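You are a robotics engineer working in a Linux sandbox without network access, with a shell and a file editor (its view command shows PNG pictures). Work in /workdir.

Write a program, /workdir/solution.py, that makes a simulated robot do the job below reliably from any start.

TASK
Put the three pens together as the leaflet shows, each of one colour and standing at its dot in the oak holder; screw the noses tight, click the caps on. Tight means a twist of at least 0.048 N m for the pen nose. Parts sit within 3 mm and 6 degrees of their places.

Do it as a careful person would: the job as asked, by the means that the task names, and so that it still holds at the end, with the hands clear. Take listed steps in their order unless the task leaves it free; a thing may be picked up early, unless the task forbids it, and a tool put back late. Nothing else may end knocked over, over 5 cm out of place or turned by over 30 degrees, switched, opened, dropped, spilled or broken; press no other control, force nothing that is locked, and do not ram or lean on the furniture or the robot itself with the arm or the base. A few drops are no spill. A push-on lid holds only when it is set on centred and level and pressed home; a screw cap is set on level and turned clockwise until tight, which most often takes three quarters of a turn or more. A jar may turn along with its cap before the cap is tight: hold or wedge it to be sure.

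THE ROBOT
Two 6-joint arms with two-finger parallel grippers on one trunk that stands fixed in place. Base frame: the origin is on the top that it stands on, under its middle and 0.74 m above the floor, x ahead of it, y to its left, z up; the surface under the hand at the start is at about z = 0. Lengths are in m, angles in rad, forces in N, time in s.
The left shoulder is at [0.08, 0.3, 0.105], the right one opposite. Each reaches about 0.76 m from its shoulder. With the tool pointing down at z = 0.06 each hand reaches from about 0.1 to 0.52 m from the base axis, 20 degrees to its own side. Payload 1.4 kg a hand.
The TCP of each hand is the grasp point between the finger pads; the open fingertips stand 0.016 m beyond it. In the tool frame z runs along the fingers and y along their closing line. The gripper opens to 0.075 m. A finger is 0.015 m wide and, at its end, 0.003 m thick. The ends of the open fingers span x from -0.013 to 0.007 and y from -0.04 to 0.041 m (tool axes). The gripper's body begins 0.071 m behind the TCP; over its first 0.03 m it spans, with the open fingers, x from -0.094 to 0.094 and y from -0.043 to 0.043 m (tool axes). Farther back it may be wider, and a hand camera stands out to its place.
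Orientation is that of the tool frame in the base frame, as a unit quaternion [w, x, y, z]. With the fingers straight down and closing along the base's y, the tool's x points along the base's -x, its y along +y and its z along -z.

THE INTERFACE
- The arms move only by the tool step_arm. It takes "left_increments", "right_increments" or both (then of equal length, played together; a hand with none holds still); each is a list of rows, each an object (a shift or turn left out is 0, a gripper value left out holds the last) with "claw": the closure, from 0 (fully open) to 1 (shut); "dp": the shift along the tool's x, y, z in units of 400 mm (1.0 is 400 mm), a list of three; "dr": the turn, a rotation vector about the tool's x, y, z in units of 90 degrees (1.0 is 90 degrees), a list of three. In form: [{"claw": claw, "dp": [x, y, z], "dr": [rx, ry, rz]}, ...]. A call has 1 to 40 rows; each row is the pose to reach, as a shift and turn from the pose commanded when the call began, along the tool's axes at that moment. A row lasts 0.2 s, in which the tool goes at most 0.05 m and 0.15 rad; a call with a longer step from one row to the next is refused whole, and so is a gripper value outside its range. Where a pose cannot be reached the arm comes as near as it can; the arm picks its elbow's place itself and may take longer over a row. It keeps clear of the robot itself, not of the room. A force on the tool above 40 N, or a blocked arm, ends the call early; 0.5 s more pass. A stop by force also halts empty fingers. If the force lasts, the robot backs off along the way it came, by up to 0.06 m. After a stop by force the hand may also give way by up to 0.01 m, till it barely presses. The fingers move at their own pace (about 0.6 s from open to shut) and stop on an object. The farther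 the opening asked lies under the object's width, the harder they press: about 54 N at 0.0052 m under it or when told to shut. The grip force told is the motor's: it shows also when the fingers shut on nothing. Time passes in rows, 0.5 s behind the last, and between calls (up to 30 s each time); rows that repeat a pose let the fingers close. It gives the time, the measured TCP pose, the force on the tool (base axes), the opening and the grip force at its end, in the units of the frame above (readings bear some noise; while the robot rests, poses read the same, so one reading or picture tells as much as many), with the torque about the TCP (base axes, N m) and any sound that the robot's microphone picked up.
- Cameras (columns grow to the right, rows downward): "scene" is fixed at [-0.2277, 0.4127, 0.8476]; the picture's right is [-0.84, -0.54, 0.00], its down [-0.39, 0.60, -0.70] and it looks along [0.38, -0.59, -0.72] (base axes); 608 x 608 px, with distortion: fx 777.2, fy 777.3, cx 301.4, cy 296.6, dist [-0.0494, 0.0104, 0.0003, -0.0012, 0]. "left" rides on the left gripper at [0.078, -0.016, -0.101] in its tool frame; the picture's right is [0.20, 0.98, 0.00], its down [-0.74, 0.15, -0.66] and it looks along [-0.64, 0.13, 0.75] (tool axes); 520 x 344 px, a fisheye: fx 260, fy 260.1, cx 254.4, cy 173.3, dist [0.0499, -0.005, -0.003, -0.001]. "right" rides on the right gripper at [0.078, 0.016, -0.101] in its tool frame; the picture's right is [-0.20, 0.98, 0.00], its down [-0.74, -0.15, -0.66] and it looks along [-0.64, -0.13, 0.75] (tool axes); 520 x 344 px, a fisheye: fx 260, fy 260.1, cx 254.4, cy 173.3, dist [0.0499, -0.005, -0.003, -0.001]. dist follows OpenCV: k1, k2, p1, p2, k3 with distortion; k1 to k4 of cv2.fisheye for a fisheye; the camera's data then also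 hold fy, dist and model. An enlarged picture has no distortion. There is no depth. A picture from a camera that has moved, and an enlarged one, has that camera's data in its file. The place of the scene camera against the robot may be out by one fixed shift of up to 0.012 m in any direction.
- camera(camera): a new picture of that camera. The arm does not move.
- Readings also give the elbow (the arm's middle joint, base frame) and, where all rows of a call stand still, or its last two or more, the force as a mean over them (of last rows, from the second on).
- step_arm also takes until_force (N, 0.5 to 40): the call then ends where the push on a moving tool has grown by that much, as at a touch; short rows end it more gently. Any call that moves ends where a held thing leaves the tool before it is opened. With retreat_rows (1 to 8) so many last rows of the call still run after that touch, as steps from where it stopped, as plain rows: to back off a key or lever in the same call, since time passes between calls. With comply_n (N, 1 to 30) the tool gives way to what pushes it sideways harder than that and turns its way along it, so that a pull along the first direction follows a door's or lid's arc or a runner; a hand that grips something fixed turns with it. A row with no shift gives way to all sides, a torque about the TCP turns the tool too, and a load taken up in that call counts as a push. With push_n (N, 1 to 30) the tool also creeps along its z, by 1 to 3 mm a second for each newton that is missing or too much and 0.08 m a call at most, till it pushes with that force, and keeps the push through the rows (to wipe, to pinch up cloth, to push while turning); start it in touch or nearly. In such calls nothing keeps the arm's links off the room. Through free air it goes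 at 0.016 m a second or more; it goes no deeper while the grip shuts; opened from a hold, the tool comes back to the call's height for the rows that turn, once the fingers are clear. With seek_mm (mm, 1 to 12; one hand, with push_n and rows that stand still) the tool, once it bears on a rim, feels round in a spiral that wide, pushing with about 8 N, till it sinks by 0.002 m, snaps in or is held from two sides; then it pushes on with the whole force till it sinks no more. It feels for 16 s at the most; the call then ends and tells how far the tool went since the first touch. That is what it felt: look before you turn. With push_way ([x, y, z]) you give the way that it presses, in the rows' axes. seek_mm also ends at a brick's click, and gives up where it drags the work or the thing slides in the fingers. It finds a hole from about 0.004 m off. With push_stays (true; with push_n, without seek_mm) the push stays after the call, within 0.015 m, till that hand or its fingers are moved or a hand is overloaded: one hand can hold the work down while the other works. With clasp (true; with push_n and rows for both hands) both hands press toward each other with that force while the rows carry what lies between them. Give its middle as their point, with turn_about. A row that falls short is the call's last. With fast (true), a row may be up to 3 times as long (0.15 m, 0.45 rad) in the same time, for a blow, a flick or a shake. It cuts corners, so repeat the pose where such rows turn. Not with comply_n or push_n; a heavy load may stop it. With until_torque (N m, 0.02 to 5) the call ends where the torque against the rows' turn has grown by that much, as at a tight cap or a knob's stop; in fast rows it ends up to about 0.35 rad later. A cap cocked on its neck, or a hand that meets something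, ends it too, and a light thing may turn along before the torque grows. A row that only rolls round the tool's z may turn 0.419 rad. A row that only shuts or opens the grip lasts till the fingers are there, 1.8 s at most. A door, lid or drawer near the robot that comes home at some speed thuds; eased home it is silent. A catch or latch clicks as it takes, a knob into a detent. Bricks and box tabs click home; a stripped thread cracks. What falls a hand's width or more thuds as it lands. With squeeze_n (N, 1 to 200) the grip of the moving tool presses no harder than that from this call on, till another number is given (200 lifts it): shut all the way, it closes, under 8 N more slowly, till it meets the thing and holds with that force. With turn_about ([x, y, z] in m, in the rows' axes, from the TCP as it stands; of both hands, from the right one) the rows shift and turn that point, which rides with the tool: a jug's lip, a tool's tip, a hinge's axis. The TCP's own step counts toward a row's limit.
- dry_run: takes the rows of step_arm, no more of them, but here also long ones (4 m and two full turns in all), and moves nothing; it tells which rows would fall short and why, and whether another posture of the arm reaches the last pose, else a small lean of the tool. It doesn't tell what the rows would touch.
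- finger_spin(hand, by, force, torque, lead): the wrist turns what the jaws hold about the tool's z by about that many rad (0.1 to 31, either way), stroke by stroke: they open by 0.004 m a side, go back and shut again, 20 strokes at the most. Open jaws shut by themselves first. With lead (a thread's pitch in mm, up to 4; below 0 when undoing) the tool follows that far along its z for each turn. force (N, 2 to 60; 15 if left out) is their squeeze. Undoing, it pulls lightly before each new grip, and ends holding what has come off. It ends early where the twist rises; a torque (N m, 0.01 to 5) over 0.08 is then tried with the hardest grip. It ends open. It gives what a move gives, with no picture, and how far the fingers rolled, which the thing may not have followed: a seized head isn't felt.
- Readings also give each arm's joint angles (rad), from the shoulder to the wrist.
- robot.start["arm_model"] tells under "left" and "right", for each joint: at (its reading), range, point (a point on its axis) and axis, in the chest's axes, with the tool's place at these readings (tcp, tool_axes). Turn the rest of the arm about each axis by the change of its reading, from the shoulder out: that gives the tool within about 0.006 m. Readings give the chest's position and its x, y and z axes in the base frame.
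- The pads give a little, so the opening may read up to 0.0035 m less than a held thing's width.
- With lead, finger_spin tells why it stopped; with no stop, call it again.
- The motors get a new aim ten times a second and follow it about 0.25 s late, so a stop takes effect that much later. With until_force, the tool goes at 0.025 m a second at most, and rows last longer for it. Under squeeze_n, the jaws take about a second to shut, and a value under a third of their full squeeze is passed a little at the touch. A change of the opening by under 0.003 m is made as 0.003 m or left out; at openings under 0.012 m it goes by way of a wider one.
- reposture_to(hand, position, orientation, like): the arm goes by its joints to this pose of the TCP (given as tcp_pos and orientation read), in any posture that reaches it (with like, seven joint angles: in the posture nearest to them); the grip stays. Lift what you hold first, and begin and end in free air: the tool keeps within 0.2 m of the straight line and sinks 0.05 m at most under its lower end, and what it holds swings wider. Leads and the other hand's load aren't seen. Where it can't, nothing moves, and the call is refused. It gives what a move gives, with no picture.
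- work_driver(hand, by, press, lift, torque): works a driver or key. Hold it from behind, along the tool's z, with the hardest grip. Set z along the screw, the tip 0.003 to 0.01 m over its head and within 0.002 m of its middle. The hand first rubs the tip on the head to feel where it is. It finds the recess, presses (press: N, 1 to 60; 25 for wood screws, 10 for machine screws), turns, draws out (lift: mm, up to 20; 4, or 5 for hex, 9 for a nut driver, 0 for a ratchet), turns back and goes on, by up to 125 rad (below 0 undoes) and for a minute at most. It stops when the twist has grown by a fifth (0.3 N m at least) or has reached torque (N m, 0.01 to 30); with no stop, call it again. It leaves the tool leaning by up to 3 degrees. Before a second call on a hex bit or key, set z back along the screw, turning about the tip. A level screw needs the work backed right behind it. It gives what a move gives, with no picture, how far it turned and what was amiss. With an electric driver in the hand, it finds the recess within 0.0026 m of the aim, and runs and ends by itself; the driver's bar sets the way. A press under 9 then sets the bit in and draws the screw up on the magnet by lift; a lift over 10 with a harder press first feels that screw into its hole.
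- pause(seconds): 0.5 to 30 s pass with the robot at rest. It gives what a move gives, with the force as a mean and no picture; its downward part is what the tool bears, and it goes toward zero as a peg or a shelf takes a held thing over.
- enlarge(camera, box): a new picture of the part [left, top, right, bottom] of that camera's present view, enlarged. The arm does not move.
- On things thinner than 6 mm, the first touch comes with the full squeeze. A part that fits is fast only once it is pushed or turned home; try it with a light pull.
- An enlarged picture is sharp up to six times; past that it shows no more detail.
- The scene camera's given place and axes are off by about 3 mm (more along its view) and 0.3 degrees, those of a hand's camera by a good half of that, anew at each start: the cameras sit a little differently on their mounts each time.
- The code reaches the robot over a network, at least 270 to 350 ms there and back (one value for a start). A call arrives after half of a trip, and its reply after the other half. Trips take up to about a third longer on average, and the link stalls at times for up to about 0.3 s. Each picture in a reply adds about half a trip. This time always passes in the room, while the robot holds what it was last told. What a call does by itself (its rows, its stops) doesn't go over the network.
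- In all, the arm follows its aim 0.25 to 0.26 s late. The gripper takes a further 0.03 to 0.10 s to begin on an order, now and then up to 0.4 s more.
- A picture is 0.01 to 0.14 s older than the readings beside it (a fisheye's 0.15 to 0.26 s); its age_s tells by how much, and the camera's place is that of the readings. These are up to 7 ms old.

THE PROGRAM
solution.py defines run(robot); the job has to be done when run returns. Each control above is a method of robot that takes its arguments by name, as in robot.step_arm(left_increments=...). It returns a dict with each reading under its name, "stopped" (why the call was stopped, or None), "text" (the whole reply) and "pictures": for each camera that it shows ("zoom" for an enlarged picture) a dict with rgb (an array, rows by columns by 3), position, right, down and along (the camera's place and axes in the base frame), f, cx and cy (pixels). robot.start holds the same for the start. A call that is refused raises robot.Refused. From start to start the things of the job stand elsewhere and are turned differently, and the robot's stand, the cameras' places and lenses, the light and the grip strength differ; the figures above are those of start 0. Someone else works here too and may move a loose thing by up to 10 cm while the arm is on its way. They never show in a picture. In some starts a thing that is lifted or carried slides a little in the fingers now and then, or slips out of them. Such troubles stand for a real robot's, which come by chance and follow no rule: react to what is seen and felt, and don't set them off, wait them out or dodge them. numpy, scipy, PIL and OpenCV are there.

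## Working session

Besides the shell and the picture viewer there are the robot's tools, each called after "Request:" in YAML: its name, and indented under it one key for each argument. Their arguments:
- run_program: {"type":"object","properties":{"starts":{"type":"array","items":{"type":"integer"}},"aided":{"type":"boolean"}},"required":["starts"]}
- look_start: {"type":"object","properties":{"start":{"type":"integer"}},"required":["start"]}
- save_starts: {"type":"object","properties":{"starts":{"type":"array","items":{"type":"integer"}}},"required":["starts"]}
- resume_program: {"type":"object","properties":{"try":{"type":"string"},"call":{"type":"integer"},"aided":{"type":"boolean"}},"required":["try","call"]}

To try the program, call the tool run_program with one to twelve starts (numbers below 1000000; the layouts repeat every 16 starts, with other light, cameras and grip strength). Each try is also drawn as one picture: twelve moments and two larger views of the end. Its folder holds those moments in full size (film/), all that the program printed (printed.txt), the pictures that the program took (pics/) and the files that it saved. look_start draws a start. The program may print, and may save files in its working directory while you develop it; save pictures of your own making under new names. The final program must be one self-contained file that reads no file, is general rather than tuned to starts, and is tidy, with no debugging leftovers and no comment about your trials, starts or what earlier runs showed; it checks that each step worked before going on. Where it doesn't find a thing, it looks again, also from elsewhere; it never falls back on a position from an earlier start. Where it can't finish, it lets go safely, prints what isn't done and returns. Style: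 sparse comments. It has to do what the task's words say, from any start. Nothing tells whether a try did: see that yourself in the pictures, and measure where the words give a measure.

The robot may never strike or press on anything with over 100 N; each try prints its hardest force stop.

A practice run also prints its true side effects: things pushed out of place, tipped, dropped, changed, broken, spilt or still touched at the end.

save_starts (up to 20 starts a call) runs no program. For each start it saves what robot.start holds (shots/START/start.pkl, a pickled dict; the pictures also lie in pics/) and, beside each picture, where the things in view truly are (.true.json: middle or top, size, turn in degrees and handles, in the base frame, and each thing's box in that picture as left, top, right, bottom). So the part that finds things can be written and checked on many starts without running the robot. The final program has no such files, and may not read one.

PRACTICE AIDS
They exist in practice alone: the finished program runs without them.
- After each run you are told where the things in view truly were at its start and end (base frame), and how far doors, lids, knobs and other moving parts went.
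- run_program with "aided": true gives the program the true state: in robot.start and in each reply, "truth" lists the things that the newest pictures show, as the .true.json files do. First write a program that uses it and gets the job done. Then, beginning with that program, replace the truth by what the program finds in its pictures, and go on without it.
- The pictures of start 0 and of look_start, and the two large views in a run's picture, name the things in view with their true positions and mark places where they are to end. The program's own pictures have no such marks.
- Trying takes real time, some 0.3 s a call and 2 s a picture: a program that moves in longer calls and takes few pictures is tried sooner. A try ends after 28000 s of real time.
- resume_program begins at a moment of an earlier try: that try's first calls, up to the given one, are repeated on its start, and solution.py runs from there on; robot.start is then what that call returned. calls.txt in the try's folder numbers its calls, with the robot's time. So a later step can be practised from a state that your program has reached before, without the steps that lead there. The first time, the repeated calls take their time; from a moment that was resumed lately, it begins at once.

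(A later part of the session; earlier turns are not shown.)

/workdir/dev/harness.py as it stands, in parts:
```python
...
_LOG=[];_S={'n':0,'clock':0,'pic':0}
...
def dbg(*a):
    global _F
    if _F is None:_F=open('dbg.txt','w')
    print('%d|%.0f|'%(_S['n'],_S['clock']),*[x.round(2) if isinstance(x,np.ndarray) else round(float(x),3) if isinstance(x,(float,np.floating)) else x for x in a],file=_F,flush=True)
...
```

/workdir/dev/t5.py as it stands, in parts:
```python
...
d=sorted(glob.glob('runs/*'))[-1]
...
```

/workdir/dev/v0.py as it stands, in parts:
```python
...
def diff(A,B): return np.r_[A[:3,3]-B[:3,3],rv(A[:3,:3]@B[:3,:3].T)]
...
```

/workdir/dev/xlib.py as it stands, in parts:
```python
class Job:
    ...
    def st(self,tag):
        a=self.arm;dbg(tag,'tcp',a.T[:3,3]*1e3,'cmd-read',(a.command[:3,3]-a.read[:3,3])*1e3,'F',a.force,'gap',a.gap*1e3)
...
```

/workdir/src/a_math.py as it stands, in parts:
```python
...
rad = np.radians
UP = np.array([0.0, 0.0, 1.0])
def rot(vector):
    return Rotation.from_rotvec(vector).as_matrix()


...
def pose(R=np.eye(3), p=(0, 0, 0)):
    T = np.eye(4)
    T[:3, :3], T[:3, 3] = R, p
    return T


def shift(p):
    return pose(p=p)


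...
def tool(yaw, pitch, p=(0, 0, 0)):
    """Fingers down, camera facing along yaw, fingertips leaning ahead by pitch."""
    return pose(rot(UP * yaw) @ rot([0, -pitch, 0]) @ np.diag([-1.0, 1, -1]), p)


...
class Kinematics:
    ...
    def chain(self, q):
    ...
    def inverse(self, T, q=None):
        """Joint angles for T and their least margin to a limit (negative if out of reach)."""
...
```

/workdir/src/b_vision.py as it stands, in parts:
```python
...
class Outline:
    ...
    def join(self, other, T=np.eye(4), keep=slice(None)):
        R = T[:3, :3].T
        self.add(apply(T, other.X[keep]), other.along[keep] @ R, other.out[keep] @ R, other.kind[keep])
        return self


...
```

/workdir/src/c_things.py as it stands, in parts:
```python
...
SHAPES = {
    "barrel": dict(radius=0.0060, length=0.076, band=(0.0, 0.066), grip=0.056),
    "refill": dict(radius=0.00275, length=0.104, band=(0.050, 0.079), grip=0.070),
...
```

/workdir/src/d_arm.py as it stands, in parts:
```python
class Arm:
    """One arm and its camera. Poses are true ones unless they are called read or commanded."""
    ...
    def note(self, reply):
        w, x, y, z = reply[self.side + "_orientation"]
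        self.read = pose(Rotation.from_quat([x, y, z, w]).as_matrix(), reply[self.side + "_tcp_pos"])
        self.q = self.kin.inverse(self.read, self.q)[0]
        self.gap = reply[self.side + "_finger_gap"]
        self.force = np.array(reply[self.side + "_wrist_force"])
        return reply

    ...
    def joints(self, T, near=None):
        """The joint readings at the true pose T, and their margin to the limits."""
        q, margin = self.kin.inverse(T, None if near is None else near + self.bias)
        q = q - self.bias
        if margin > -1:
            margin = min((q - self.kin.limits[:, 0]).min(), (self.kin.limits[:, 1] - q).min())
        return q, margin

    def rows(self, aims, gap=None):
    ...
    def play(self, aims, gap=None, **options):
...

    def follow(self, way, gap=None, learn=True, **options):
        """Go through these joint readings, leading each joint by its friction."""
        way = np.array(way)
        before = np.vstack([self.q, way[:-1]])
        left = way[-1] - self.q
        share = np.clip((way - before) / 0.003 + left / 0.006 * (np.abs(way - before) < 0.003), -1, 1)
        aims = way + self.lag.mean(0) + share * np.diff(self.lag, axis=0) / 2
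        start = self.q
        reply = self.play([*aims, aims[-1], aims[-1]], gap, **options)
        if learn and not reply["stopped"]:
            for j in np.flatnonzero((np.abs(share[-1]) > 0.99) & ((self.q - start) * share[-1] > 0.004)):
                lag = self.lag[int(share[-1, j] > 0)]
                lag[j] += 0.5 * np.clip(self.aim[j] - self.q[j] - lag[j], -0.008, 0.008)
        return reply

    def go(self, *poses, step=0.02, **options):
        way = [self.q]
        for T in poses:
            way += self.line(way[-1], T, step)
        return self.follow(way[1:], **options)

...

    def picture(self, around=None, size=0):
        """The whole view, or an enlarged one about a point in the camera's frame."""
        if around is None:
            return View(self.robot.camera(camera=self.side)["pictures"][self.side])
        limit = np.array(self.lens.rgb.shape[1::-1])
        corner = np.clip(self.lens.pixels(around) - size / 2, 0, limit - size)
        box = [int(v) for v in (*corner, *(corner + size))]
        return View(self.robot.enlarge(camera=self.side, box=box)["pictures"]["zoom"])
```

```bash
cd /workdir; cat dev/harness.py dev/build.sh dev/xlib.py dev/x1.py dev/x2.py dev/mont.py
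```

```text
# ---------------- development harness ----------------
import pickle as _pk, time as _time, os as _os, sys as _sys
np.set_printoptions(precision=4, suppress=True, linewidth=200)
_LOG=[];_S={'n':0,'clock':0,'pic':0}
class _Rob:
    def __init__(s,r): s._r=r; s.start=r.start; s.Refused=r.Refused
    def __getattr__(s,name):
        f=getattr(s._r,name)
        def g(**k):
            _S['n']+=1
            r=f(**k)
            _S['clock']=r.get('clock',_S['clock'])
            _LOG.append((_S['n'],name,k,r))
            if name not in('camera','enlarge','dry_run'):
                ex=[l for l in r['text'].split('\n') if l.split(':')[0].split('_')[0] not in('left','right','clock','chest position','chest axes','truth') and 'allow a turn' not in l]
                if ex or r['stopped']: dbg('  <%s>'%name,r['stopped'],ex)
            return r
        return g
_F=None
def dbg(*a):
    global _F
    if _F is None:_F=open('dbg.txt','w')
    print('%d|%.0f|'%(_S['n'],_S['clock']),*[x.round(2) if isinstance(x,np.ndarray) else round(float(x),3) if isinstance(x,(float,np.floating)) else x for x in a],file=_F,flush=True)
def checkpoint(job,name,extra=None):
    import copy
    keep=[(o,o.robot) for o in [job]+[v for v in vars(job).values() if isinstance(v,Arm)]]
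    for o,_ in keep:o.robot=None
    def plain(o):
        return o
    class P(_pk.Pickler):
        def persistent_id(s,o): return o.__name__ if isinstance(o,type) and o.__name__ in _CL and o is globals()[o.__name__] else None
        def reducer_override(s,o):
            if type(o).__name__ in _CL and not isinstance(o,type): return (object.__new__,(type(o),),vars(o))
            return NotImplemented
    with open('ck_%s.pkl'%name,'wb') as f:P(f).dump((job,_S['n'],extra))
    for o,r in keep:o.robot=r
    dbg('CHECKPOINT',name,'call',_S['n'])
_CL=('Job','Arm','Kinematics','View','Part','Fixture','Outline')
def restore(path,robot):
    class U(_pk.Unpickler):
        def persistent_load(s,n): return globals()[n]
    job,n,extra=U(open(path,'rb')).load()
    _S['n']=n
    for o in [job]+[v for v in vars(job).values() if isinstance(v,Arm)]:o.robot=robot
    return job
def overlay(view,T,outline,name=None,k=None):
    k=k or (2 if view.model else 1.5)
    im=cv2.resize(np.clip(255*(view.rgb/255)**0.75,0,255).astype(np.uint8),None,fx=k,fy=k,interpolation=cv2.INTER_CUBIC)
    X,uv,n,_=find_edges(view,T,outline,2)
    P=lambda a:tuple(np.round(((a+.5)*k-.5)*16).astype(int).tolist())
    for a in view.pixels(apply(T,outline.X)):
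        if abs(a).max()<2000: cv2.circle(im,P(a),14,(255,0,255),-1,cv2.LINE_AA,4)
    for a,m,nn in zip(view.pixels(apply(T,X)),uv,n):
        cv2.circle(im,P(a),16,(0,255,0) if abs((a-m)@nn)<1.2 else (255,255,0),-1,cv2.LINE_AA,4)
    if name: cv2.imwrite('ov_%04d_%s.jpg'%(_S['n'],name),im[...,::-1])
    return im
def run(robot):
    rob=_Rob(robot)
    try: devrun(rob)
    finally:
        if SAVELOG: _pk.dump((robot.start,_LOG),open('log.pkl','wb'))
SAVELOG=True
#!/bin/bash
cd /workdir; cat src/[a-d]_*.py dev/harness.py "$@" > solution.py; python3 -m py_compile solution.py
class Job:
    def __init__(self,robot):
        self.robot=robot; self.arm=Arm(robot,'right'); self.left=Arm(robot,'left')
        self.fixtures={n:Fixture(n,shift([0.185,y,0])) for n,y in(('holder',-0.16),('barrel rack',0.075),('cap rack',-0.395))}
        self.holder=self.fixtures['holder'];self.holder.dots=['green','red','blue']
        self.parts=[];self.held=None
        for n,kind,cs in(('barrel rack','barrel','red blue green'),('barrel rack','refill','blue red green'),('cap rack','cap','green blue red'),('cap rack','nose','blue green red')):
            f=self.fixtures[n]
            for i,c in enumerate(cs.split()): self.parts.append(Part(kind,c,f.T@shift(f.place(kind,i)),f))
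    def part(self,kind,colour): return next(p for p in self.parts if p.kind==kind and p.colour==colour)
    def visible(self,thing,cam,arm):
        eye=cam[:3,3]
        o=Outline().join(thing.outline(apply(inv(thing.T),eye)),thing.T)
        hid=np.zeros(len(o.X),bool)
        for p in self.parts:
            if p is not thing: hid|=p.hides(eye,o.X)
        d=np.linalg.norm(o.X-eye,axis=1);r=np.arange(0.06,0.17,0.002)
        P=apply(arm.mount@inv(cam),eye+unit(o.X-eye)[:,None]*r[:,None])
        hid|=((gripper_distance(P,arm.gap)<0.0015)&(r<d[:,None])).any(1)
        return Outline().join(o,keep=~hid)
    def scene(self,fixture,cam,arm,skip=None):
        o=Outline()
        for t in [fixture]+[p for p in self.parts if p.fixture is fixture and p is not self.held and p is not skip]: o.join(self.visible(t,cam,arm))
        return o
    def look(self,fixture,zooms=(),skip=None,arm=None,rough=False,tag=None):
        arm=arm or self.arm
        cam=arm.T@arm.mount;cam0=cam
        if self.held and arm is self.arm:self.held.T=arm.T@self.hold
        views=[arm.picture()]+[arm.picture(apply(inv(cam),X),s) for X,s in zooms]
        prior=lambda U:difference(inv(U),cam0)/([0.01]*3+[0.05]*3)
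        ol=lambda U:self.scene(fixture,inv(U),arm,skip)
        T=inv(cam)
        if rough:
            marks=sum([t.marks() for t in list(self.fixtures.values())+[p for p in self.parts if p is not self.held]],[])
            T=best_turn(views[0],[(apply(T,X),c) for X,c in marks],rad(8),rad(4))@T
        T,sh,n=fit(views[:1],T,ol,prior,(9,6,4,2) if rough else (6,3,2))
        if zooms: T,sh,n=fit(views,T,ol,prior,(3,2,2))
        dbg('look',fixture.name,sh,n,difference(inv(T),cam0)*([1e3]*3+[57.3]*3))
        if tag:
            for i,v in enumerate(views):overlay(v,T,ol(T),tag+str(i))
        arm.seen_at(inv(T)@inv(arm.mount))
        if self.held and arm is self.arm:self.held.T=arm.T@self.hold
        return views
    def fit_part(self,part,views,sig,arm=None,tag=None,reaches=(12,6,3,2)):
        arm=arm or self.arm
        cam=arm.T@arm.mount;T0=inv(cam)@part.T
        def ol(U):
            part.T=cam@U
            return Outline().join(self.visible(part,cam,arm),inv(part.T))
        T,sh,n=fit(views,T0,ol,lambda U:difference(inv(T0)@U,np.eye(4))/sig,reaches)
        o=ol(T)
        dbg('part',str(part),sh,n,difference(cam@T,cam@T0)*([1e3]*3+[57.3]*3),'at',part.T[:3,3]*1e3,'tilt',part.T[:2,2]*57.3)
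        if tag:
            for i,v in enumerate(views):overlay(v,T,o,tag+str(i))
        if part is self.held:self.hold=inv(arm.T)@part.T
        return sh
    def settle(self,T,tol=0.0007,tries=4,point=np.zeros(3)):
        a=self.arm
        for i in range(tries):
            d=apply(a.T,point)-apply(T,point)
            if np.linalg.norm(d)<tol and np.linalg.norm(difference(a.T,T)[3:])<0.01:break
            a.go(T,step=0.004)
        dbg('settle',i,difference(a.T,T)*([1e3]*3+[57.3]*3),(apply(a.T,point)-apply(T,point))*1e3)
    def st(self,tag):
        a=self.arm;dbg(tag,'tcp',a.T[:3,3]*1e3,'cmd-read',(a.command[:3,3]-a.read[:3,3])*1e3,'F',a.force,'gap',a.gap*1e3)
def barrel(job,c,yp,ypl):
    a=job.arm;p=job.part('barrel',c);rack=p.fixture
    G=tool(rad(yp),rad(20),apply(p.T,UP*p.grip))
    a.go(shift(UP*0.075)@G,gap=0.035);job.look(rack,rough=True)
    a.go(shift(UP*0.045)@G);job.look(rack)
    job.settle(shift(UP*0.045)@G)
    a.go(G,step=0.008);job.look(rack);job.settle(G);v=job.look(rack,[(apply(p.T,UP*0.035),110)],tag='pre');job.st('pre')
    a.jaws(0);job.st('shut')
    v=job.look(rack,[(apply(p.T,UP*0.035),110)],skip=p,tag='shut');job.fit_part(p,v[1:],[.002,.002,.0002,.05,.05,.001],tag='p')
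    job.held=p;job.hold=inv(a.T)@p.T;dbg('hold',job.hold[:3,3]*1e3,job.hold[:3,2])
    a.go(shift(UP*0.03)@a.T,step=0.005);job.st('lift');a.go(shift(UP*0.06)@a.T);p.shown[0]=0;job.st('lift')
    H=apply(job.holder.T,job.holder.place('hole',job.holder.dots.index(c)))
    def want(h):
        R=tool(rad(ypl),rad(20))[:3,:3];R=swing(R@job.hold[:3,2],UP)@R
        return pose(R,H+UP*h-R@job.hold[:3,3])
    a.go(want(0.06));a.go(want(0.02));job.look(job.holder,rough=True)
    for k in range(3):
        a.go(want(0.004),step=0.005);job.settle(want(0.004),0.0005,point=job.hold[:3,3])
        v=job.look(job.holder,[(H+UP*0.015,110)],tag='h' if k==2 else None)
        job.fit_part(p,v[1:],[.003,.003,.003,.05,.05,.001],tag='hp' if k==2 else None)
        dbg('hold',job.hold[:3,3]*1e3,job.hold[:3,2],'off',(p.T[:3,3]-H)*1e3)
    for h in (-0.005,-0.015,-0.03,-0.04):
        a.go(want(h),step=0.003,learn=False);job.st('in %g'%h)
        v=job.look(job.holder,[(H+UP*0.015,110)]);dbg('off',(p.T[:3,3]-H)*1e3)
        if p.T[2,3]-H[2]>h+0.0035:break
    return p,H
class Job:
    def __init__(self,robot):
        self.robot=robot; self.arm=Arm(robot,'right'); self.left=Arm(robot,'left')
        self.fixtures={n:Fixture(n,shift([0.185,y,0])) for n,y in(('holder',-0.16),('barrel rack',0.075),('cap rack',-0.395))}
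        self.holder=self.fixtures['holder'];self.holder.dots=['green','red','blue']
        self.parts=[];self.held=None
        for n,kind,cs in(('barrel rack','barrel','red blue green'),('barrel rack','refill','blue red green'),('cap rack','cap','green blue red'),('cap rack','nose','blue green red')):
            f=self.fixtures[n]
            for i,c in enumerate(cs.split()): self.parts.append(Part(kind,c,f.T@shift(f.place(kind,i)),f))
    def part(self,kind,colour): return next(p for p in self.parts if p.kind==kind and p.colour==colour)
    def visible(self,thing,cam,arm):
        eye=cam[:3,3]
        o=Outline().join(thing.outline(apply(inv(thing.T),eye)),thing.T)
        hid=np.zeros(len(o.X),bool)
        for p in self.parts:
            if p is not thing: hid|=p.hides(eye,o.X)
        d=np.linalg.norm(o.X-eye,axis=1);r=np.arange(0.06,0.17,0.002)
        P=apply(arm.mount@inv(cam),eye+unit(o.X-eye)[:,None]*r[:,None])
        hid|=((gripper_distance(P,arm.gap)<0.0015)&(r<d[:,None])).any(1)
        return Outline().join(o,keep=~hid)
    def scene(self,fixture,cam,arm,skip=None):
        o=Outline()
        for t in [fixture]+[p for p in self.parts if p.fixture is fixture and p is not self.held and p is not skip]: o.join(self.visible(t,cam,arm))
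        return o
    def look(self,fixture,zooms=(),skip=None,arm=None,rough=False,tag=None):
        arm=arm or self.arm
        cam=arm.T@arm.mount;cam0=cam
        if self.held and arm is self.arm:self.held.T=arm.T@self.hold
        views=[arm.picture()]+[arm.picture(apply(inv(cam),X),s) for X,s in zooms]
        prior=lambda U:difference(inv(U),cam0)/([0.01]*3+[0.05]*3)
        ol=lambda U:self.scene(fixture,inv(U),arm,skip)
        T=inv(cam)
        if rough:
            marks=sum([t.marks() for t in list(self.fixtures.values())+[p for p in self.parts if p is not self.held]],[])
            T=best_turn(views[0],[(apply(T,X),c) for X,c in marks],rad(8),rad(4))@T
        T,sh,n=fit(views[:1],T,ol,prior,(9,6,4,2) if rough else (6,3,2))
        if zooms: T,sh,n=fit(views,T,ol,prior,(3,2,2))
        dbg('look',fixture.name,sh,n,difference(inv(T),cam0)*([1e3]*3+[57.3]*3))
        if tag:
            for i,v in enumerate(views):overlay(v,T,ol(T),tag+str(i))
        arm.seen_at(inv(T)@inv(arm.mount))
        if self.held and arm is self.arm:self.held.T=arm.T@self.hold
        return views
    def fit_part(self,part,views,sig,arm=None,tag=None,reaches=(12,6,3,2)):
        arm=arm or self.arm
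        cam=arm.T@arm.mount;T0=inv(cam)@part.T
        def ol(U):
            part.T=cam@U
            return Outline().join(self.visible(part,cam,arm),inv(part.T))
        T,sh,n=fit(views,T0,ol,lambda U:difference(inv(T0)@U,np.eye(4))/sig,reaches)
        o=ol(T)
        dbg('part',str(part),sh,n,difference(cam@T,cam@T0)*([1e3]*3+[57.3]*3),'at',part.T[:3,3]*1e3,'tilt',part.T[:2,2]*57.3)
        if tag:
            for i,v in enumerate(views):overlay(v,T,o,tag+str(i))
        if part is self.held:self.hold=inv(arm.T)@part.T
        return sh
    def settle(self,T,tol=0.0007,tries=4,point=np.zeros(3)):
        a=self.arm
        for i in range(tries):
            d=apply(a.T,point)-apply(T,point)
            if np.linalg.norm(d)<tol and np.linalg.norm(difference(a.T,T)[3:])<0.01:break
            a.go(T,step=0.004)
        dbg('settle',i,difference(a.T,T)*([1e3]*3+[57.3]*3),(apply(a.T,point)-apply(T,point))*1e3)
    def st(self,tag):
        a=self.arm;dbg(tag,'tcp',a.T[:3,3]*1e3,'cmd-read',(a.command[:3,3]-a.read[:3,3])*1e3,'F',a.force,'gap',a.gap*1e3)
def barrel(job,c,yp,ypl):
    a=job.arm;p=job.part('barrel',c);rack=p.fixture
    G=tool(rad(yp),rad(20),apply(p.T,UP*p.grip))
    a.go(shift(UP*0.075)@G,gap=0.035);job.look(rack,rough=True)
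    a.go(shift(UP*0.045)@G);job.look(rack)
    job.settle(shift(UP*0.045)@G)
    a.go(G,step=0.008);job.look(rack);job.settle(G);v=job.look(rack,[(apply(p.T,UP*0.035),110)],tag='pre');job.st('pre')
    a.jaws(0);job.st('shut')
    v=job.look(rack,[(apply(p.T,UP*0.035),110)],skip=p,tag='shut');job.fit_part(p,v[1:],[.002,.002,.0002,.05,.05,.001],tag='p')
    job.held=p;job.hold=inv(a.T)@p.T;dbg('hold',job.hold[:3,3]*1e3,job.hold[:3,2])
    a.go(shift(UP*0.03)@a.T,step=0.005);job.st('lift');a.go(shift(UP*0.06)@a.T);p.shown[0]=0;job.st('lift')
    H=apply(job.holder.T,job.holder.place('hole',job.holder.dots.index(c)))
    def want(h):
        R=tool(rad(ypl),rad(20))[:3,:3];R=swing(R@job.hold[:3,2],UP)@R
        return pose(R,H+UP*h-R@job.hold[:3,3])
    a.go(want(0.06));a.go(want(0.02));job.look(job.holder,rough=True)
    for k in range(3):
        a.go(want(0.004),step=0.005);job.settle(want(0.004),0.0005,point=job.hold[:3,3])
        v=job.look(job.holder,[(H+UP*0.015,110)],tag='h' if k==2 else None)
        job.fit_part(p,v[1:],[.003,.003,.003,.05,.05,.001],tag='hp' if k==2 else None)
        dbg('hold',job.hold[:3,3]*1e3,job.hold[:3,2],'off',(p.T[:3,3]-H)*1e3)
    for h in (-0.005,-0.015,-0.03,-0.04):
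        a.go(want(h),step=0.003,learn=False);job.st('in %g'%h)
        v=job.look(job.holder,[(H+UP*0.015,110)]);dbg('off',(p.T[:3,3]-H)*1e3)
        if p.T[2,3]-H[2]>h+0.0035:break
    return p,H
def devrun(robot):
    job=Job(robot);a=job.arm
    a.go(tool(rad(-30),rad(10),[0.2,-0.52,0.15]),tool(rad(10),rad(10),[0.25,-0.3,0.14]),tool(rad(50),rad(20),[0.22,-0.12,0.15]))
    job.look(job.holder,rough=True,tag='a')
    p,H=barrel(job,'green',85,60)
    checkpoint(job,'a')
def push(job,n,rows=3,way=-UP,**k):
    a=job.arm
    w=(a.T[:3,:3].T@way).tolist()
    r=a.note(a.robot.step_arm(right_increments=[{'dp':[0,0,0]}]*rows,push_n=n,push_way=w,**k))
    a.aim,a.command=a.q,a.read
    return r
def devrun(robot):
    job=restore('/workdir/runs/008_start9/ck_a.pkl',robot);a=job.arm;p=job.held
    H=apply(job.holder.T,job.holder.place('hole',0))
    a.go(shift(UP*0.003+[0.001,0.0015,0])@a.T,step=0.002);job.st('up')
    job.look(job.holder,[(H+UP*0.015,110)])
    r=push(job,12,seek_mm=5);job.st('seek');print(r['text'])
    job.look(job.holder,[(H+UP*0.015,110)]);dbg('off',(p.T[:3,3]-H)*1e3)
    r=push(job,25,rows=10);job.st('push')
    job.look(job.holder,[(H+UP*0.015,110)]);dbg('off',(p.T[:3,3]-H)*1e3)
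    a.jaws(None);job.st('hold');a.jaws(None);job.st('hold')
    a.jaws(0.03);job.st('open')
    job.look(job.holder,[(H+UP*0.015,110)])
    a.go(shift(UP*0.06)@a.T);job.st('up')
    job.look(job.holder,[(H+UP*0.015,110)])
import sys
from PIL import Image, ImageDraw
def mont(files,out='pics/m.png',cols=3,w=520):
    ims=[Image.open(f).convert('RGB') if isinstance(f,str) else Image.fromarray(f) for f in files]
    ims=[i.resize((w,int(i.height*w/i.width)),Image.LANCZOS) for i in ims]
    h=max(i.height for i in ims); rows=(len(ims)+cols-1)//cols
    W=Image.new('RGB',(w*min(cols,len(ims)),h*rows))
    for k,i in enumerate(ims):
        W.paste(i,(w*(k%cols),h*(k//cols)))
        ImageDraw.Draw(W).text((w*(k%cols)+3,h*(k//cols)+3),files[k].split('/')[-1] if isinstance(files[k],str) else str(k),fill=(255,255,0))
    W.save(out)
if __name__=='__main__':
    mont(sys.argv[3:],cols=int(sys.argv[1]),w=int(sys.argv[2]))
```

View /workdir/start0/pics/000_scene.png

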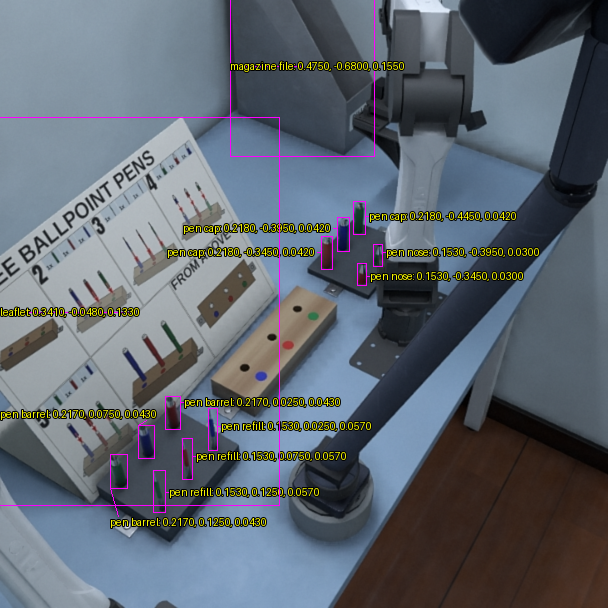

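```bash
cd /workdir; ls runs/009_start9 runs/009_start9/pics runs/008_start9 | head -120; cat runs/009_start9/dbg.txt; cat runs/008_start9/dbg.txt; cat runs/009_start9/printed.txt
```

```text
runs/008_start9:
calls.txt
ck_a.pkl
dbg.txt
film
film.png
log.pkl
ov_0002_a0.jpg
ov_0018_pre0.jpg
ov_0018_pre1.jpg
ov_0021_p0.jpg
ov_0021_shut0.jpg
ov_0021_shut1.jpg
ov_0042_h0.jpg
ov_0042_h1.jpg
ov_0042_hp0.jpg
pics
printed.txt
solution.py

runs/009_start9:
calls.txt
dbg.txt
film
film.png
log.pkl
pics
printed.txt
solution.py

runs/009_start9/pics:
060_zoom.json
060_zoom.png
063_right.json
063_right.png
064_zoom.json
064_zoom.png
067_right.json
067_right.png
068_zoom.json
068_zoom.png
070_right.json
070_right.png
071_zoom.json
071_zoom.png
076_right.json
076_right.png
077_zoom.json
077_zoom.png
080_right.json
080_right.png
081_zoom.json
081_zoom.png
49|73| up tcp [ 192.94 -228.08   84.95] cmd-read [1.59 1.47 4.91] F [-1.2 -2.7 -4. ] gap 11.8
51|73| look holder 0.936 250 [ 1.22  0.44 -0.39 -0.34  0.51 -0.11]
52|94|   <step_arm> None ["right hand out of reach, approached as far as the arm can: row 3 (row 3: the arm would meet the robot's body; short by 0.0 m and 0.0 rad)", 'the right tool went since the first touch: [0.0009, -0.0002, 0.0]']
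52|94| seek tcp [ 196.78 -227.98   53.24] cmd-read [0. 0. 0.] F [-6.7  1.5 12.2] gap 11.8
54|94| look holder 0.925 221 [-1.11  0.36 -0.13  0.61 -0.44  0.28]
54|94| off [  2.05   4.02 -31.52]
55|98| push tcp [ 196.15 -226.63   53.85] cmd-read [0. 0. 0.] F [-5.5 -0.9 26.6] gap 11.8
57|98| look holder 0.866 207 [ 0.01 -0.28  0.79 -0.05  0.15  0.04]
57|98| off [  1.87   4.02 -31.6 ]
58|101| hold tcp [ 195.92 -226.92   54.39] cmd-read [-0. -0.  0.] F [-5.9 -0.5 27.1] gap 11.8
59|102| hold tcp [ 195.92 -226.92   54.39] cmd-read [-0. -0.  0.] F [-5.2 -0.7 25.9] gap 11.8
60|104| open tcp [ 196.87 -225.69   50.08] cmd-read [-0.9 -1.2  4.4] F [-6.1  0.4 23.7] gap 29.1
62|104| look holder 0.848 168 [ 0.03  0.08 -0.03 -0.03  0.12 -0.03]
63|107| up tcp [ 208.35 -226.41   87.98] cmd-read [-9.19  1.67 26.79] F [-2.1 -2.1 -2.4] gap 29.8
65|107| look holder 0.823 242 [ 1.12 -0.2  -2.24 -0.18  0.05 -0.26]
2|7| look holder 1.0 74 [-3.71  3.6  -4.66  1.64 -0.62 -0.82]
4|11| look barrel rack 0.879 124 [ 2.58  0.18 -6.96 -0.03 -0.11 -0.2 ]
6|14| look barrel rack 0.861 173 [-0.33  1.68 -0.42 -0.5  -0.16  0.17]
10|21| settle 3 [ 0.27 -0.32 -7.04 -0.75  0.11 -0.09] [ 0.27 -0.32 -7.04]
12|23| look barrel rack 0.911 214 [-0.17  1.58  0.18 -0.32 -0.1   0.06]
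16|30| settle 3 [-1.09 -0.75 -7.38 -0.98  0.25  0.02] [-1.09 -0.75 -7.38]
18|30| look barrel rack 0.755 237 [ 0.55 -0.09  0.02 -0.04 -0.   -0.09]
18|30| pre tcp [216.62 124.07  53.58] cmd-read [ 0.51  2.78 10.17] F [ 1.8  3.4 -0.9] gap 34.9
19|33| shut tcp [217.82 124.69  54.  ] cmd-read [-0.69  2.18  9.77] F [1.7 3.  0. ] gap 11.8
21|33| look barrel rack 0.873 179 [ 0.41 -0.14  0.29 -0.14  0.08  0.06]
21|33| part green barrel 0.231 6 [-0.4   0.11 -0.   -0.01 -0.04 -0.  ] at [216.6  125.11   5.  ] tilt [-0.04  0.01]
21|33| hold [15.4   1.55 46.5 ] [-0.33 -0.   -0.95]
22|37| lift tcp [218.5  123.05  80.62] cmd-read [-0.19  1.74 12.57] F [-1.3 -2.5 -3. ] gap 11.8
23|39| lift tcp [218.73 122.3  143.16] cmd-read [ 0.02  1.06 -4.04] F [-3.5 -8.7 -5.6] gap 11.8
26|45| look holder 0.996 242 [-4.36 -0.35  2.36  1.12 -0.85 -0.13]
31|54| settle 3 [-0.03  0.22 -0.51 -0.06  0.31  0.2 ] [-0.3   0.16 -0.5 ]
33|54| look holder 0.964 268 [-0.64 -0.74 -1.24  0.23 -0.17 -0.08]
33|54| part green barrel 0.292 19 [ 1.21  1.29  0.03 -0.25 -0.68 -0.  ] at [ 193.73 -223.89   37.33] tilt [-0.53  0.08]
33|54| hold [13.77  1.15 47.04] [-0.32  0.01 -0.95] off [0.73 1.11 2.83]
37|61| settle 3 [-0.11  0.14 -0.09  0.12 -0.01  0.13] [-0.11  0.24 -0.08]
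39|61| look holder 0.971 271 [ 0.65 -0.09  0.14 -0.06  0.06  0.16]
39|61| part green barrel 0.353 24 [ 0.95  1.47 -1.93  0.71 -0.6  -0.  ] at [ 194.1  -223.32   36.45] tilt [-0.55 -0.76]
39|61| hold [12.75  1.03 49.43] [-0.31  0.01 -0.95] off [1.1  1.68 1.95]
40|64| settle 0 [0.28 0.07 0.25 0.02 0.23 0.32] [0.05 0.08 0.25]
42|64| look holder 0.968 268 [-0.2  -0.33 -0.2   0.1  -0.05 -0.1 ]
42|64| part green barrel 0.344 22 [ 0.38  0.46 -0.74 -0.02  0.06  0.  ] at [ 193.51 -224.68   38.02] tilt [ 0.24 -0.1 ]
42|64| hold [12.41  0.91 50.32] [-0.31  0.01 -0.95] off [0.51 0.32 3.52]
43|67| in -0.005 tcp [ 192.47 -229.2    82.36] cmd-read [ 0.14 -0.47 -3.69] F [2.7 0.2 2.7] gap 11.8
45|67| look holder 0.897 234 [-0.56 -0.12 -0.41  0.12 -0.22  0.03]
45|67| off [-0.1   0.24 -3.76]
46|70| in -0.015 tcp [ 192.27 -228.91   80.99] cmd-read [ -0.22  -1.25 -14.49] F [ 0.1 -2.3 15.4] gap 11.8
48|70| look holder 0.908 238 [-0.67 -0.09  1.18  0.05 -0.21 -0.1 ]
48|70| off [ 0.14  0.26 -3.66]
48|70| CHECKPOINT a call 48
clock: 94.2
left_tcp_pos: [0.3985, 0.2928, 0.1159]
left_orientation: [-0.003, -0.001, 1.0, -0.007]
left_wrist_force: [0.0, -0.3, -0.1]
left_mean force: [0.04, 0.04, 0.05]
left_ft_torque: [0.02, 0.01, 0.0]
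left_finger_gap: 0.0749
left_finger_force: 0.0
left_joint angles: [0.012, 0.438, 0.0, 1.326, 1.384, 1.557, 0.014]
left_elbow: [0.1921, 0.2981, 0.3439]
right_tcp_pos: [0.1963, -0.2304, 0.0544]
right_orientation: [0.106, -0.491, 0.859, 0.098]
right_wrist_force: [-6.7, 1.5, 12.2]
right_mean force: [-1.13, -0.28, 9.61]
right_ft_torque: [0.01, -0.16, 0.01]
right_finger_gap: 0.0118
right_finger_force: 57.2
right_joint angles: [0.398, -0.504, 0.0, 2.464, 0.99, 1.351, -0.618]
right_elbow: [-0.0389, -0.342, 0.3362]
right hand out of reach, approached as far as the arm can: row 3 (row 3: the arm would meet the robot's body; short by 0.0 m and 0.0 rad)
right joints allow a turn about the tool's z of: [0.0, -1.396]
the right tool went since the first touch: [0.0009, -0.0002, 0.0]
chest position: [0.0001, -0.0001, 0.1051]
chest axes: [[1.0, 0.0, 0.0001], [0.0, 1.0, -0.0001], [-0.0001, 0.0001, 1.0]]
```

```bash
cd /workdir; cat > dev/e6.py <<'E'
import sys,pickle
exec(''.join(open('src/'+f).read() for f in ('a_math.py','b_vision.py','c_things.py','d_arm.py')))
np.set_printoptions(precision=2,suppress=True,linewidth=200)
start,log=pickle.load(open(sys.argv[1],'rb'))
class R: pass
r=R();r.start=start
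a=Arm(r,'right');cmd=a.read;D=[]
for n,name,k,rep in log:
    if name!='step_arm' or 'right_increments' not in k: continue
    row=k['right_increments'][-1]
    cmd=cmd@pose(rot(np.array(row.get('dr',[0,0,0]))*np.pi/2),np.array(row.get('dp',[0,0,0]))*0.4)
    a.note(rep)
    aim=a.kin.inverse(cmd,a.q)[0]
    T,ax,pts=a.kin.chain(a.q);J=np.vstack([np.cross(ax,T[:3,3]-pts).T,ax.T])
    w=np.r_[rep.get('right_mean force',rep['right_wrist_force']),rep['right_ft_torque']]
    w=np.r_[rep['right_wrist_force'],rep['right_ft_torque']]
    tau=J.T@w
    D.append(np.r_[aim-a.q,tau,a.q])
    print(n,(aim-a.q)*1e3,tau,a.q)
D=np.array(D)
for j in range(6):
    A=np.c_[D[:,6+j],np.ones(len(D))];c=np.linalg.lstsq(A,D[:,j],rcond=None)[0]
    print(j,c*1e3,(A@c-D[:,j]).std()*1e3,D[:,j].std()*1e3)
E
python3 dev/e6.py runs/008_start9/log.pkl
```

```text
1 [  8.24   9.33 -23.11 -11.23  14.29  -8.52] [-0.38  0.59  1.81  1.15  0.2  -0.01] [ 0.84 -0.27  1.96  1.1   1.56 -0.03]
3 [  3.38  25.32 -26.56  18.69 -17.03 -14.11] [-0.05  1.73  3.21  2.58  0.05  0.21] [ 1.2   0.6   0.99  1.24  1.48 -0.29]
5 [  1.65 -12.06  24.25 -21.3  -11.39   5.59] [-0.26 -1.27 -2.03 -1.41  0.14 -0.1 ] [ 1.2   0.59  1.1   1.14  1.47 -0.28]
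7 [ -4.05 -24.69  20.18 -18.91  -7.85  -2.43] [-0.1  -1.23 -2.54 -1.95  0.06 -0.05] [ 1.19  0.59  1.12  1.13  1.47 -0.29]
8 [  6.37 -22.35 -19.21  -8.42   9.05   0.12] [-0.25  0.49 -0.07 -0.34  0.06 -0.03] [ 1.2   0.59  1.13  1.12  1.47 -0.29]
9 [  3.53 -23.48 -12.37   7.42  -7.88   2.36] [ 0.1   0.51 -0.6  -1.02 -0.01 -0.04] [ 1.19  0.59  1.11  1.13  1.47 -0.29]
10 [  5.75 -21.65  13.45 -11.54   7.29  12.15] [-0.11 -1.23 -2.73 -2.17  0.02 -0.17] [ 1.2   0.59  1.13  1.12  1.47 -0.28]
11 [  0.39 -18.69  19.18 -17.17  -8.27  -4.21] [ 0.33 -0.7  -2.01 -1.58 -0.1  -0.03] [ 1.2   0.59  1.3   0.95  1.47 -0.28]
13 [ -3.88 -30.36  21.56 -19.22 -13.31 -12.51] [-0.28 -0.9  -2.41 -1.85  0.13 -0.02] [ 1.19  0.59  1.31  0.94  1.47 -0.28]
14 [ -0.24 -27.81  16.6  -14.37 -10.87  -3.27] [ 0.02 -0.05 -1.41 -1.38 -0.   -0.03] [ 1.2   0.59  1.31  0.94  1.47 -0.28]
15 [ -2.36 -28.06  -5.18   4.11  -7.89  -1.95] [-0.21  0.81  0.43 -0.06  0.14 -0.02] [ 1.19  0.59  1.31  0.94  1.47 -0.29]
16 [ -1.04 -26.36   5.84 -13.42  -6.21  -0.59] [-0.23  0.28 -0.7  -0.84  0.09 -0.04] [ 1.2   0.59  1.31  0.94  1.47 -0.28]
19 [ -0.64 -25.68   5.83  -9.42 -10.67  -1.22] [-0.22 -0.1  -0.85 -0.77  0.11 -0.08] [ 1.2   0.59  1.31  0.94  1.47 -0.28]
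22 [  0.44 -19.15 -16.42  10.21  -3.24   1.77] [ 0.13  1.27  1.44  0.7  -0.03  0.05] [ 1.2   0.59  1.2   1.06  1.48 -0.29]
23 [  0.96  24.17 -25.03  17.65   0.84   1.96] [ 0.05  1.93  3.1   2.41 -0.01  0.13] [ 1.19  0.62  0.91  1.32  1.48 -0.29]
24 [-12.59   2.51  13.97  11.76 -13.6  -16.78] [ 0.24 -0.31 -1.16 -0.67 -0.33  0.05] [ 0.45 -0.59  2.13  1.33  1.38 -0.58]
25 [ -3.94  -9.19  12.17 -13.31 -10.03  -4.25] [ 0.22 -0.22 -0.98 -0.46 -0.32  0.09] [ 0.44 -0.6   2.3   1.18  1.38 -0.6 ]
27 [  3.93   2.36  16.13 -14.87   9.98  11.11] [-0.12 -0.38 -0.77  0.11  0.16 -0.1 ] [ 0.45 -0.56  2.36  1.11  1.39 -0.59]
28 [ -6.01 -16.47  11.17   5.16   4.57  -4.13] [ 0.05 -0.11 -0.72 -0.58 -0.08 -0.06] [ 0.45 -0.57  2.37  1.11  1.39 -0.59]
29 [ -0.14 -13.32  -4.34  10.2    0.97  -1.45] [-0.06  0.22  0.43 -0.23  0.09 -0.09] [ 0.45 -0.57  2.36  1.11  1.39 -0.6 ]
30 [-1.3  -5.05  7.69 -8.68 10.59 10.97] [-0.01 -0.21 -0.55 -0.12 -0.02 -0.04] [ 0.44 -0.58  2.37  1.11  1.39 -0.59]
31 [ 6.59  7.5  -7.56  8.02  7.58  1.7 ] [-0.02  0.13  0.44  0.19  0.02  0.01] [ 0.44 -0.57  2.36  1.11  1.39 -0.6 ]
34 [ -3.99   6.89 -22.26  10.89 -13.2   -9.  ] [ 0.2   0.47  1.5   0.6  -0.21  0.16] [ 0.43 -0.56  2.36  1.12  1.38 -0.61]
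35 [  7.36 -10.49 -12.09 -17.82  -5.91  14.86] [0.01 0.3  0.78 0.4  0.08 0.  ] [ 0.43 -0.57  2.36  1.12  1.37 -0.61]
36 [  6.31   2.29 -15.24 -14.41  13.57  15.64] [0.01 0.41 1.31 0.74 0.02 0.04] [ 0.43 -0.56  2.36  1.12  1.37 -0.61]
37 [  7.14 -10.36  -7.58   4.06  12.08  15.82] [ 0.05  0.15  0.37  0.02 -0.06 -0.01] [ 0.43 -0.56  2.36  1.12  1.38 -0.61]
40 [  9.     3.07 -18.03   9.23  13.46  20.91] [ 0.1   0.42  1.59  0.69 -0.03 -0.03] [ 0.43 -0.55  2.34  1.14  1.38 -0.61]
43 [  9.44  -7.42  18.26 -19.33  14.86  17.05] [-0.14 -0.35 -1.29 -0.61  0.1  -0.1 ] [ 0.43 -0.56  2.37  1.11  1.38 -0.61]
46 [  1.1   18.44  48.09 -50.01   8.45   6.  ] [-0.23 -1.84 -3.81  0.08  0.24 -0.09] [ 0.44 -0.56  2.38  1.1   1.39 -0.6 ]
0 [-8.15  1.09] 4.8914551378791105 5.090644405030764
1 [ 5.55 -8.8 ] 15.13644412958435 15.836539500428106
2 [-10.12  -1.51] 6.844171685479827 18.33536064177597
3 [ 6.36 -4.33] 13.27212039749907 15.079553766256085
4 [22.88 -1.08] 9.802693395091367 10.252710500146923
5 [-51.33   1.15] 8.669470330867124 9.625264693275712
```

```bash
cd /workdir; cat dev/t5.py dev/t6.py; python3 - <<'E'
import pickle,glob
for f in glob.glob('runs/*/log.pkl'):
    try: d=pickle.load(open(f,'rb'))
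    except Exception as e: print(f,e);continue
    log=d[1] if isinstance(d,tuple) else d
    seen=0
    for l in log:
        r=l[-1] if isinstance(l,(tuple,list)) else l
        if isinstance(r,dict) and 'dry_run' in str(l[:2]):
            t=r['text']
            if seen<1 or ('body' in t and seen<3): print(f,list(r),repr(t[:900]));seen+=1
E
```

```text
for f in ('base','kin','v0'): exec(open(f'dev/{f}.py').read())
import glob
d=sorted(glob.glob('runs/*'))[-1]
out=pickle.load(open(d+'/sweep.pkl','rb'));K=Kin(pickle.load(open(d+'/start.pkl','rb')),'right')
_,g=pickle.load(open('dev/ba.pkl','rb'))
for k in ('hz','rz','fz0','cz','cz1','nz1'): g[k]-=0.008
res=[];T=None
for j,q,r,pic in out:
    v=View(pic)
    T=coarse(v,v.T,marks(g)) if T is None else E@v.T
    T,ms,_=fit([v],T,g,(5,3,2,2));E=T@inv(v.T)
    Tt=T_(quat(r['right_orientation']),r['right_tcp_pos'])
    qm=K.ik(Tt[:3,3],Tt[:3,:3],q)[0];W=E@Tt
    qt=K.ik(W[:3,3],W[:3,:3],q)[0]
    res.append((j,q,np.array(r['right_joint angles'])[K.k],qm,qt,W,Tt,r['right_wrist_force']))
pickle.dump(res,open('dev/sweep.pkl','wb'))
for j in range(6):
    R=[r for r in res if r[0]==j];c=R[0][1][j]
    print('joint',j)
    print(' cmd ',' '.join('%5.1f'%((r[1][j]-c)*1e3) for r in R))
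    print(' read',' '.join('%5.1f'%((r[3][j]-c)*1e3) for r in R))
    print(' t-r ',' '.join('%5.1f'%((r[4][j]-r[3][j])*1e3) for r in R))
for f in ('base','kin','v0'): exec(open(f'dev/{f}.py').read())
import sys;sys.path.insert(0,'dev');from mont import mont
_,g=pickle.load(open('dev/ba.pkl','rb'))
for k in ('hz','rz','fz0','cz','cz1','nz1'): g[k]-=0.008
L=pickle.load(open('runs/004_start15/log.pkl','rb'))
P=[(n,k,r) for n,k,r in L if n in('camera','enlarge')][-8:]
V=[View(list(r['pictures'].values())[0]) for n,k,r in P]
print([(n,k['camera']) for n,k,r in P])
TL=coarse(V[0],V[0].T,marks(g));TL,_,_=fit(V[:1],TL,g);TL,_,_=fit(V[:2],TL,g,(3,2,2))
ims=[]
for vl,i,plane in ((V[2],3,0),(V[5],6,1)):
    vr=V[i];T=coarse(vr,vr.T,marks(g));T,_,_=fit([vr],T,g);at=P[i][2]['at']
    W=T@inv(vr.T)@T_(quat(at['right_orientation']),at['right_tcp_pos'])
    k=4;im=cv2.resize(np.clip(255*(vl.rgb/255)**0.5,0,255).astype(np.uint8),None,fx=k,fy=k,interpolation=cv2.INTER_CUBIC)
    def px(a,z): return tuple(((vl.px(ap(inv(TL)@W,np.array([a,0,z] if plane==0 else [-0.044,a,z])))+.5)*k).astype(int).tolist())
    for a in np.arange(-0.14,0.121,0.02):
        cv2.line(im,px(a,0.02),px(a,-0.26),(255,255,0) if abs(a)>1e-6 else (255,0,0),1);cv2.putText(im,'%d'%round(a*1000),px(a,0.03),0,0.45,(255,0,0),1)
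    for z in np.arange(0.02,-0.261,-0.02):
        cv2.line(im,px(-.14,z),px(.12,z),(255,255,0) if abs(z)>1e-6 else (255,0,0),1);cv2.putText(im,'%d'%round(z*1000),px(-.15,z),0,0.5,(255,0,0),1)
    ims.append(im[600:2000,300:1500])
mont(ims,cols=2,w=900)
runs/005_start15/log.pkl ['stopped', 'text', 'right hand would fall short', 'pictures', 'real'] "right hand would fall short: row 3, 4 (row 3: the arm would meet the robot's body; short by 0.015 m and 0.0 rad; no clear posture reaches the last pose from here; it does with the tool turned by [0.157, 0.419, 0.262] rad about the base axes)"
runs/005_start15/log.pkl ['stopped', 'text', 'right hand would fall short', 'pictures', 'real'] "right hand would fall short: row 3, 4 (row 3: the arm would meet the robot's body; short by 0.007 m and 0.0 rad; no clear posture reaches the last pose from here; it does with the tool turned by [0.035, 0.227, 0.122] rad about the base axes)"
runs/005_start15/log.pkl ['stopped', 'text', 'right hand would fall short', 'pictures', 'real'] "right hand would fall short: row 4 (row 4: the arm would meet the robot's body; short by 0.019 m and 0.0 rad; no clear posture reaches the last pose from here; it does with the tool turned by [0.0, 0.227, 0.122] rad about the base axes)"
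runs/003_start1/log.pkl ['stopped', 'text', 'right hand would fall short', 'pictures', 'real'] "right hand would fall short: row 5, 6, 7, 8, 9 (row 5: the arm would meet the robot's body; short by 0.013 m and 0.035 rad; no clear posture reaches the last pose from here; it does with the tool turned by [0.367, 0.367, 0.0] rad about the base axes)"
runs/004_start15/log.pkl ['stopped', 'text', 'right hand would fall short', 'pictures', 'real'] "right hand would fall short: row 15, 16, 17 (row 15: the arm would meet the robot's body; short by 0.006 m and 0.087 rad; no clear posture reaches the last pose from here; it does with the tool turned by [0.262, 0.454, 0.0] rad about the base axes)"
runs/004_start15/log.pkl ['stopped', 'text', 'right hand would fall short', 'pictures', 'real'] "right hand would fall short: row 12, 13, 14 (row 12: the arm would meet the robot's body; short by 0.006 m and 0.07 rad; no clear posture reaches the last pose from here; it does with the tool turned by [0.087, 0.524, 0.0] rad about the base axes)"
runs/004_start15/log.pkl ['stopped', 'text', 'right hand would fall short', 'pictures', 'real'] "right hand would fall short: row 10, 11 (row 10: the arm would meet the robot's body; short by 0.047 m and 0.0 rad; no clear posture reaches the last pose from here; it does with the tool turned by [-0.052, 0.262, 0.0] rad about the base axes)"
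```

```bash
cd /workdir; python3 - <<'E'
import re
s=open('src/d_arm.py').read()
a=s.index('    def follow(');b=s.index('    def go(')
s=s[:a]+'''    def follow(self, way, gap=None, learn=True, **options):
        """Go through these joint readings, leading each joint by its friction."""
        way = np.array(way)
        steps = np.diff(np.vstack([self.q, way]), axis=0)
        left = way[-1] - self.q
        lead = np.where(np.abs(steps) > 0.002, np.sign(steps), np.sign(left) * (np.abs(left) > 0.002))
        aims = way + self.lag.mean(0) + lead * np.diff(self.lag, axis=0) / 2
        start = self.q
        reply = self.play([*aims, aims[-1], aims[-1]], gap, **options)
        if learn and not reply["stopped"]:
            for j in np.flatnonzero(lead[-1]):
                miss = np.clip(way[-1, j] - self.q[j], -0.02, 0.02)
                stuck = abs(self.q[j] - start[j]) < 0.001
                self.lag[int(lead[-1, j] > 0), j] += miss if stuck else 0.6 * miss
            self.lag[1] = np.maximum(self.lag[1], self.lag[0] + 0.008)
        return reply

'''+s[b:]
s=s.replace('''    def picture(self''','''    def reaches(self, *poses):
        """Whether the arm gets to all these true poses, clear of its limits and of the robot."""
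        aims, q = [], None
        for T in poses:
            q, margin = self.joints(T, q)
            if margin < 0.03:
                return False
            aims.append(q)
        text = self.robot.dry_run(**{self.side + "_increments": self.rows(aims)})["text"]
        return "fall short" not in text

    def resync(self):
        """After calls that move the command by themselves: command a known pose again."""
        x, y, z, w = Rotation.from_matrix(self.read[:3, :3]).as_quat()
        self.aim, self.command = self.q, self.read
        self.note(self.robot.reposture_to(hand=self.side, position=self.read[:3, 3].tolist(),
                                          orientation=[w, x, y, z], like=self.angles))

    def picture(self''')
s=s.replace('''        self.gap = reply''','''        self.angles = list(reply[self.side + "_joint angles"])
        self.gap = reply''')
open('src/d_arm.py','w').write(s)
s=open('src/c_things.py').read()
s=s.replace('radius=0.0060, length=0.076','radius=0.0063, length=0.076')
open('src/c_things.py','w').write(s)
E
cat > dev/x3.py <<'E'
def devrun(robot):
    job=Job(robot);a=job.arm
    for y in (-0.225,-0.16,-0.095):
        for pitch,zs in ((0,(0.155,0.075)),(10,(0.16,0.045)),(20,(0.17,0.045)),(-10,(0.13,0.045))):
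            line=''
            for yaw in range(-75,136,15):
                line+='%5d'%yaw if a.reaches(*[tool(rad(yaw),rad(pitch),[0.193,y,z]) for z in zs]) else '    .'
            dbg('hole',y,'%3d'%pitch,line)
    for y in (-0.445,-0.395,-0.345):
        for x,pitch,zs in ((0.217,0,(0.11,0.035)),(0.217,10,(0.11,0.035)),(0.217,20,(0.11,0.035)),(0.153,0,(0.09,0.025))):
            line=''
            for yaw in range(-135,76,15):
                line+='%5d'%yaw if a.reaches(*[tool(rad(yaw),rad(pitch),[x,y,z]) for z in zs]) else '    .'
            dbg('rack',x,y,'%3d'%pitch,line)
    a.go(tool(rad(-30),rad(10),[0.2,-0.52,0.15]));job.st('a')
    a.play([a.aim+[0,0.03,0.03,0,0,0]]*3);job.st('b')
    a.resync();job.st('resync');print(_LOG[-1][-1]['text'])
    a.go(shift(UP*0.02)@a.T);job.st('up');a.go(shift(UP*-0.02)@a.T);job.st('down')
E
bash dev/build.sh dev/xlib.py dev/x3.py
```

```text
(no output)
```

Request:
run_program:
  starts: [9]

```text
start 9: the program ran to its end; ended at 120 s after 327 calls; force stops 0; side effects: none; picture: runs/010_start9/film.png
truly, at the start (base frame, m): pen barrel middle [0.217, 0.075, 0.043], turned -90.0 degrees; pen refill middle [0.153, 0.025, 0.057], turned -90.0 degrees; pen barrel middle [0.217, 0.025, 0.043], turned -90.0 degrees; pen refill middle [0.153, 0.075, 0.057], turned -90.0 degrees; pen barrel middle [0.217, 0.125, 0.043], turned -90.0 degrees; pen refill middle [0.153, 0.125, 0.057], turned -90.0 degrees; pen nose middle [0.153, -0.445, 0.03], turned -90.0 degrees; pen cap middle [0.218, -0.395, 0.042], turned -90.0 degrees; pen nose middle [0.153, -0.345, 0.03], turned -90.0 degrees; pen cap middle [0.218, -0.345, 0.042], turned -90.0 degrees; pen nose middle [0.153, -0.395, 0.03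], turned -90.0 degrees; pen cap middle [0.218, -0.445, 0.042], turned -90.0 degrees; leaflet middle [0.475, -0.056, 0.133], turned -97.0 degrees; magazine file middle [0.475, -0.68, 0.155], turned -92.0 degrees
truly, at the end (base frame, m): pen barrel middle [0.217, 0.075, 0.043], turned -90.0 degrees; pen refill middle [0.153, 0.025, 0.057], turned -90.0 degrees; pen barrel middle [0.217, 0.025, 0.043], turned -90.0 degrees; pen refill middle [0.153, 0.075, 0.057], turned -90.0 degrees; pen barrel middle [0.217, 0.125, 0.043], turned -90.0 degrees; pen refill middle [0.153, 0.125, 0.057], turned -90.0 degrees; pen nose middle [0.153, -0.445, 0.03], turned -90.0 degrees; pen cap middle [0.218, -0.395, 0.042], turned -90.0 degrees; pen nose middle [0.153, -0.345, 0.03], turned -90.0 degrees; pen cap middle [0.218, -0.345, 0.042], turned -90.0 degrees; pen nose middle [0.153, -0.395, 0.03], turned -90.0 degrees; pen cap middle [0.218, -0.445, 0.042], turned -90.0 degrees; magazine file middle [0.475, -0.68, 0.155], turned -92.0 degrees; leaflet middle [0.475, -0.056, 0.133], turned -97.0 degrees
clock: 117.2
left_tcp_pos: [0.3985, 0.2928, 0.1159]
left_orientation: [-0.003, -0.001, 1.0, -0.007]
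left_wrist_force: [0.7, -0.9, -0.3]
left_ft_torque: [0.02, -0.02, 0.02]
left_finger_gap: 0.0749
left_finger_force: 0.1
left_joint angles: [0.012, 0.438, 0.0, 1.326, 1.384, 1.557, 0.014]
left_elbow: [0.1921, 0.2981, 0.3439]
right_tcp_pos: [0.2024, -0.5211, 0.148]
right_orientation: [0.083, 0.258, 0.962, -0.02]
right_wrist_force: [0.2, 0.1, 0.1]
right_ft_torque: [-0.01, 0.0, 0.02]
right_finger_gap: 0.0749
right_finger_force: 0.1
right_joint angles: [-0.976, -0.021, 0.0, 1.738, 1.272, 1.492, -0.447]
right_elbow: [0.068, -0.3119, 0.369]
chest position: [0.0001, -0.0001, 0.1051]
chest axes: [[1.0, 0.0, 0.0], [0.0, 1.0, 0.0], [0.0, 0.0, 1.0]]
```

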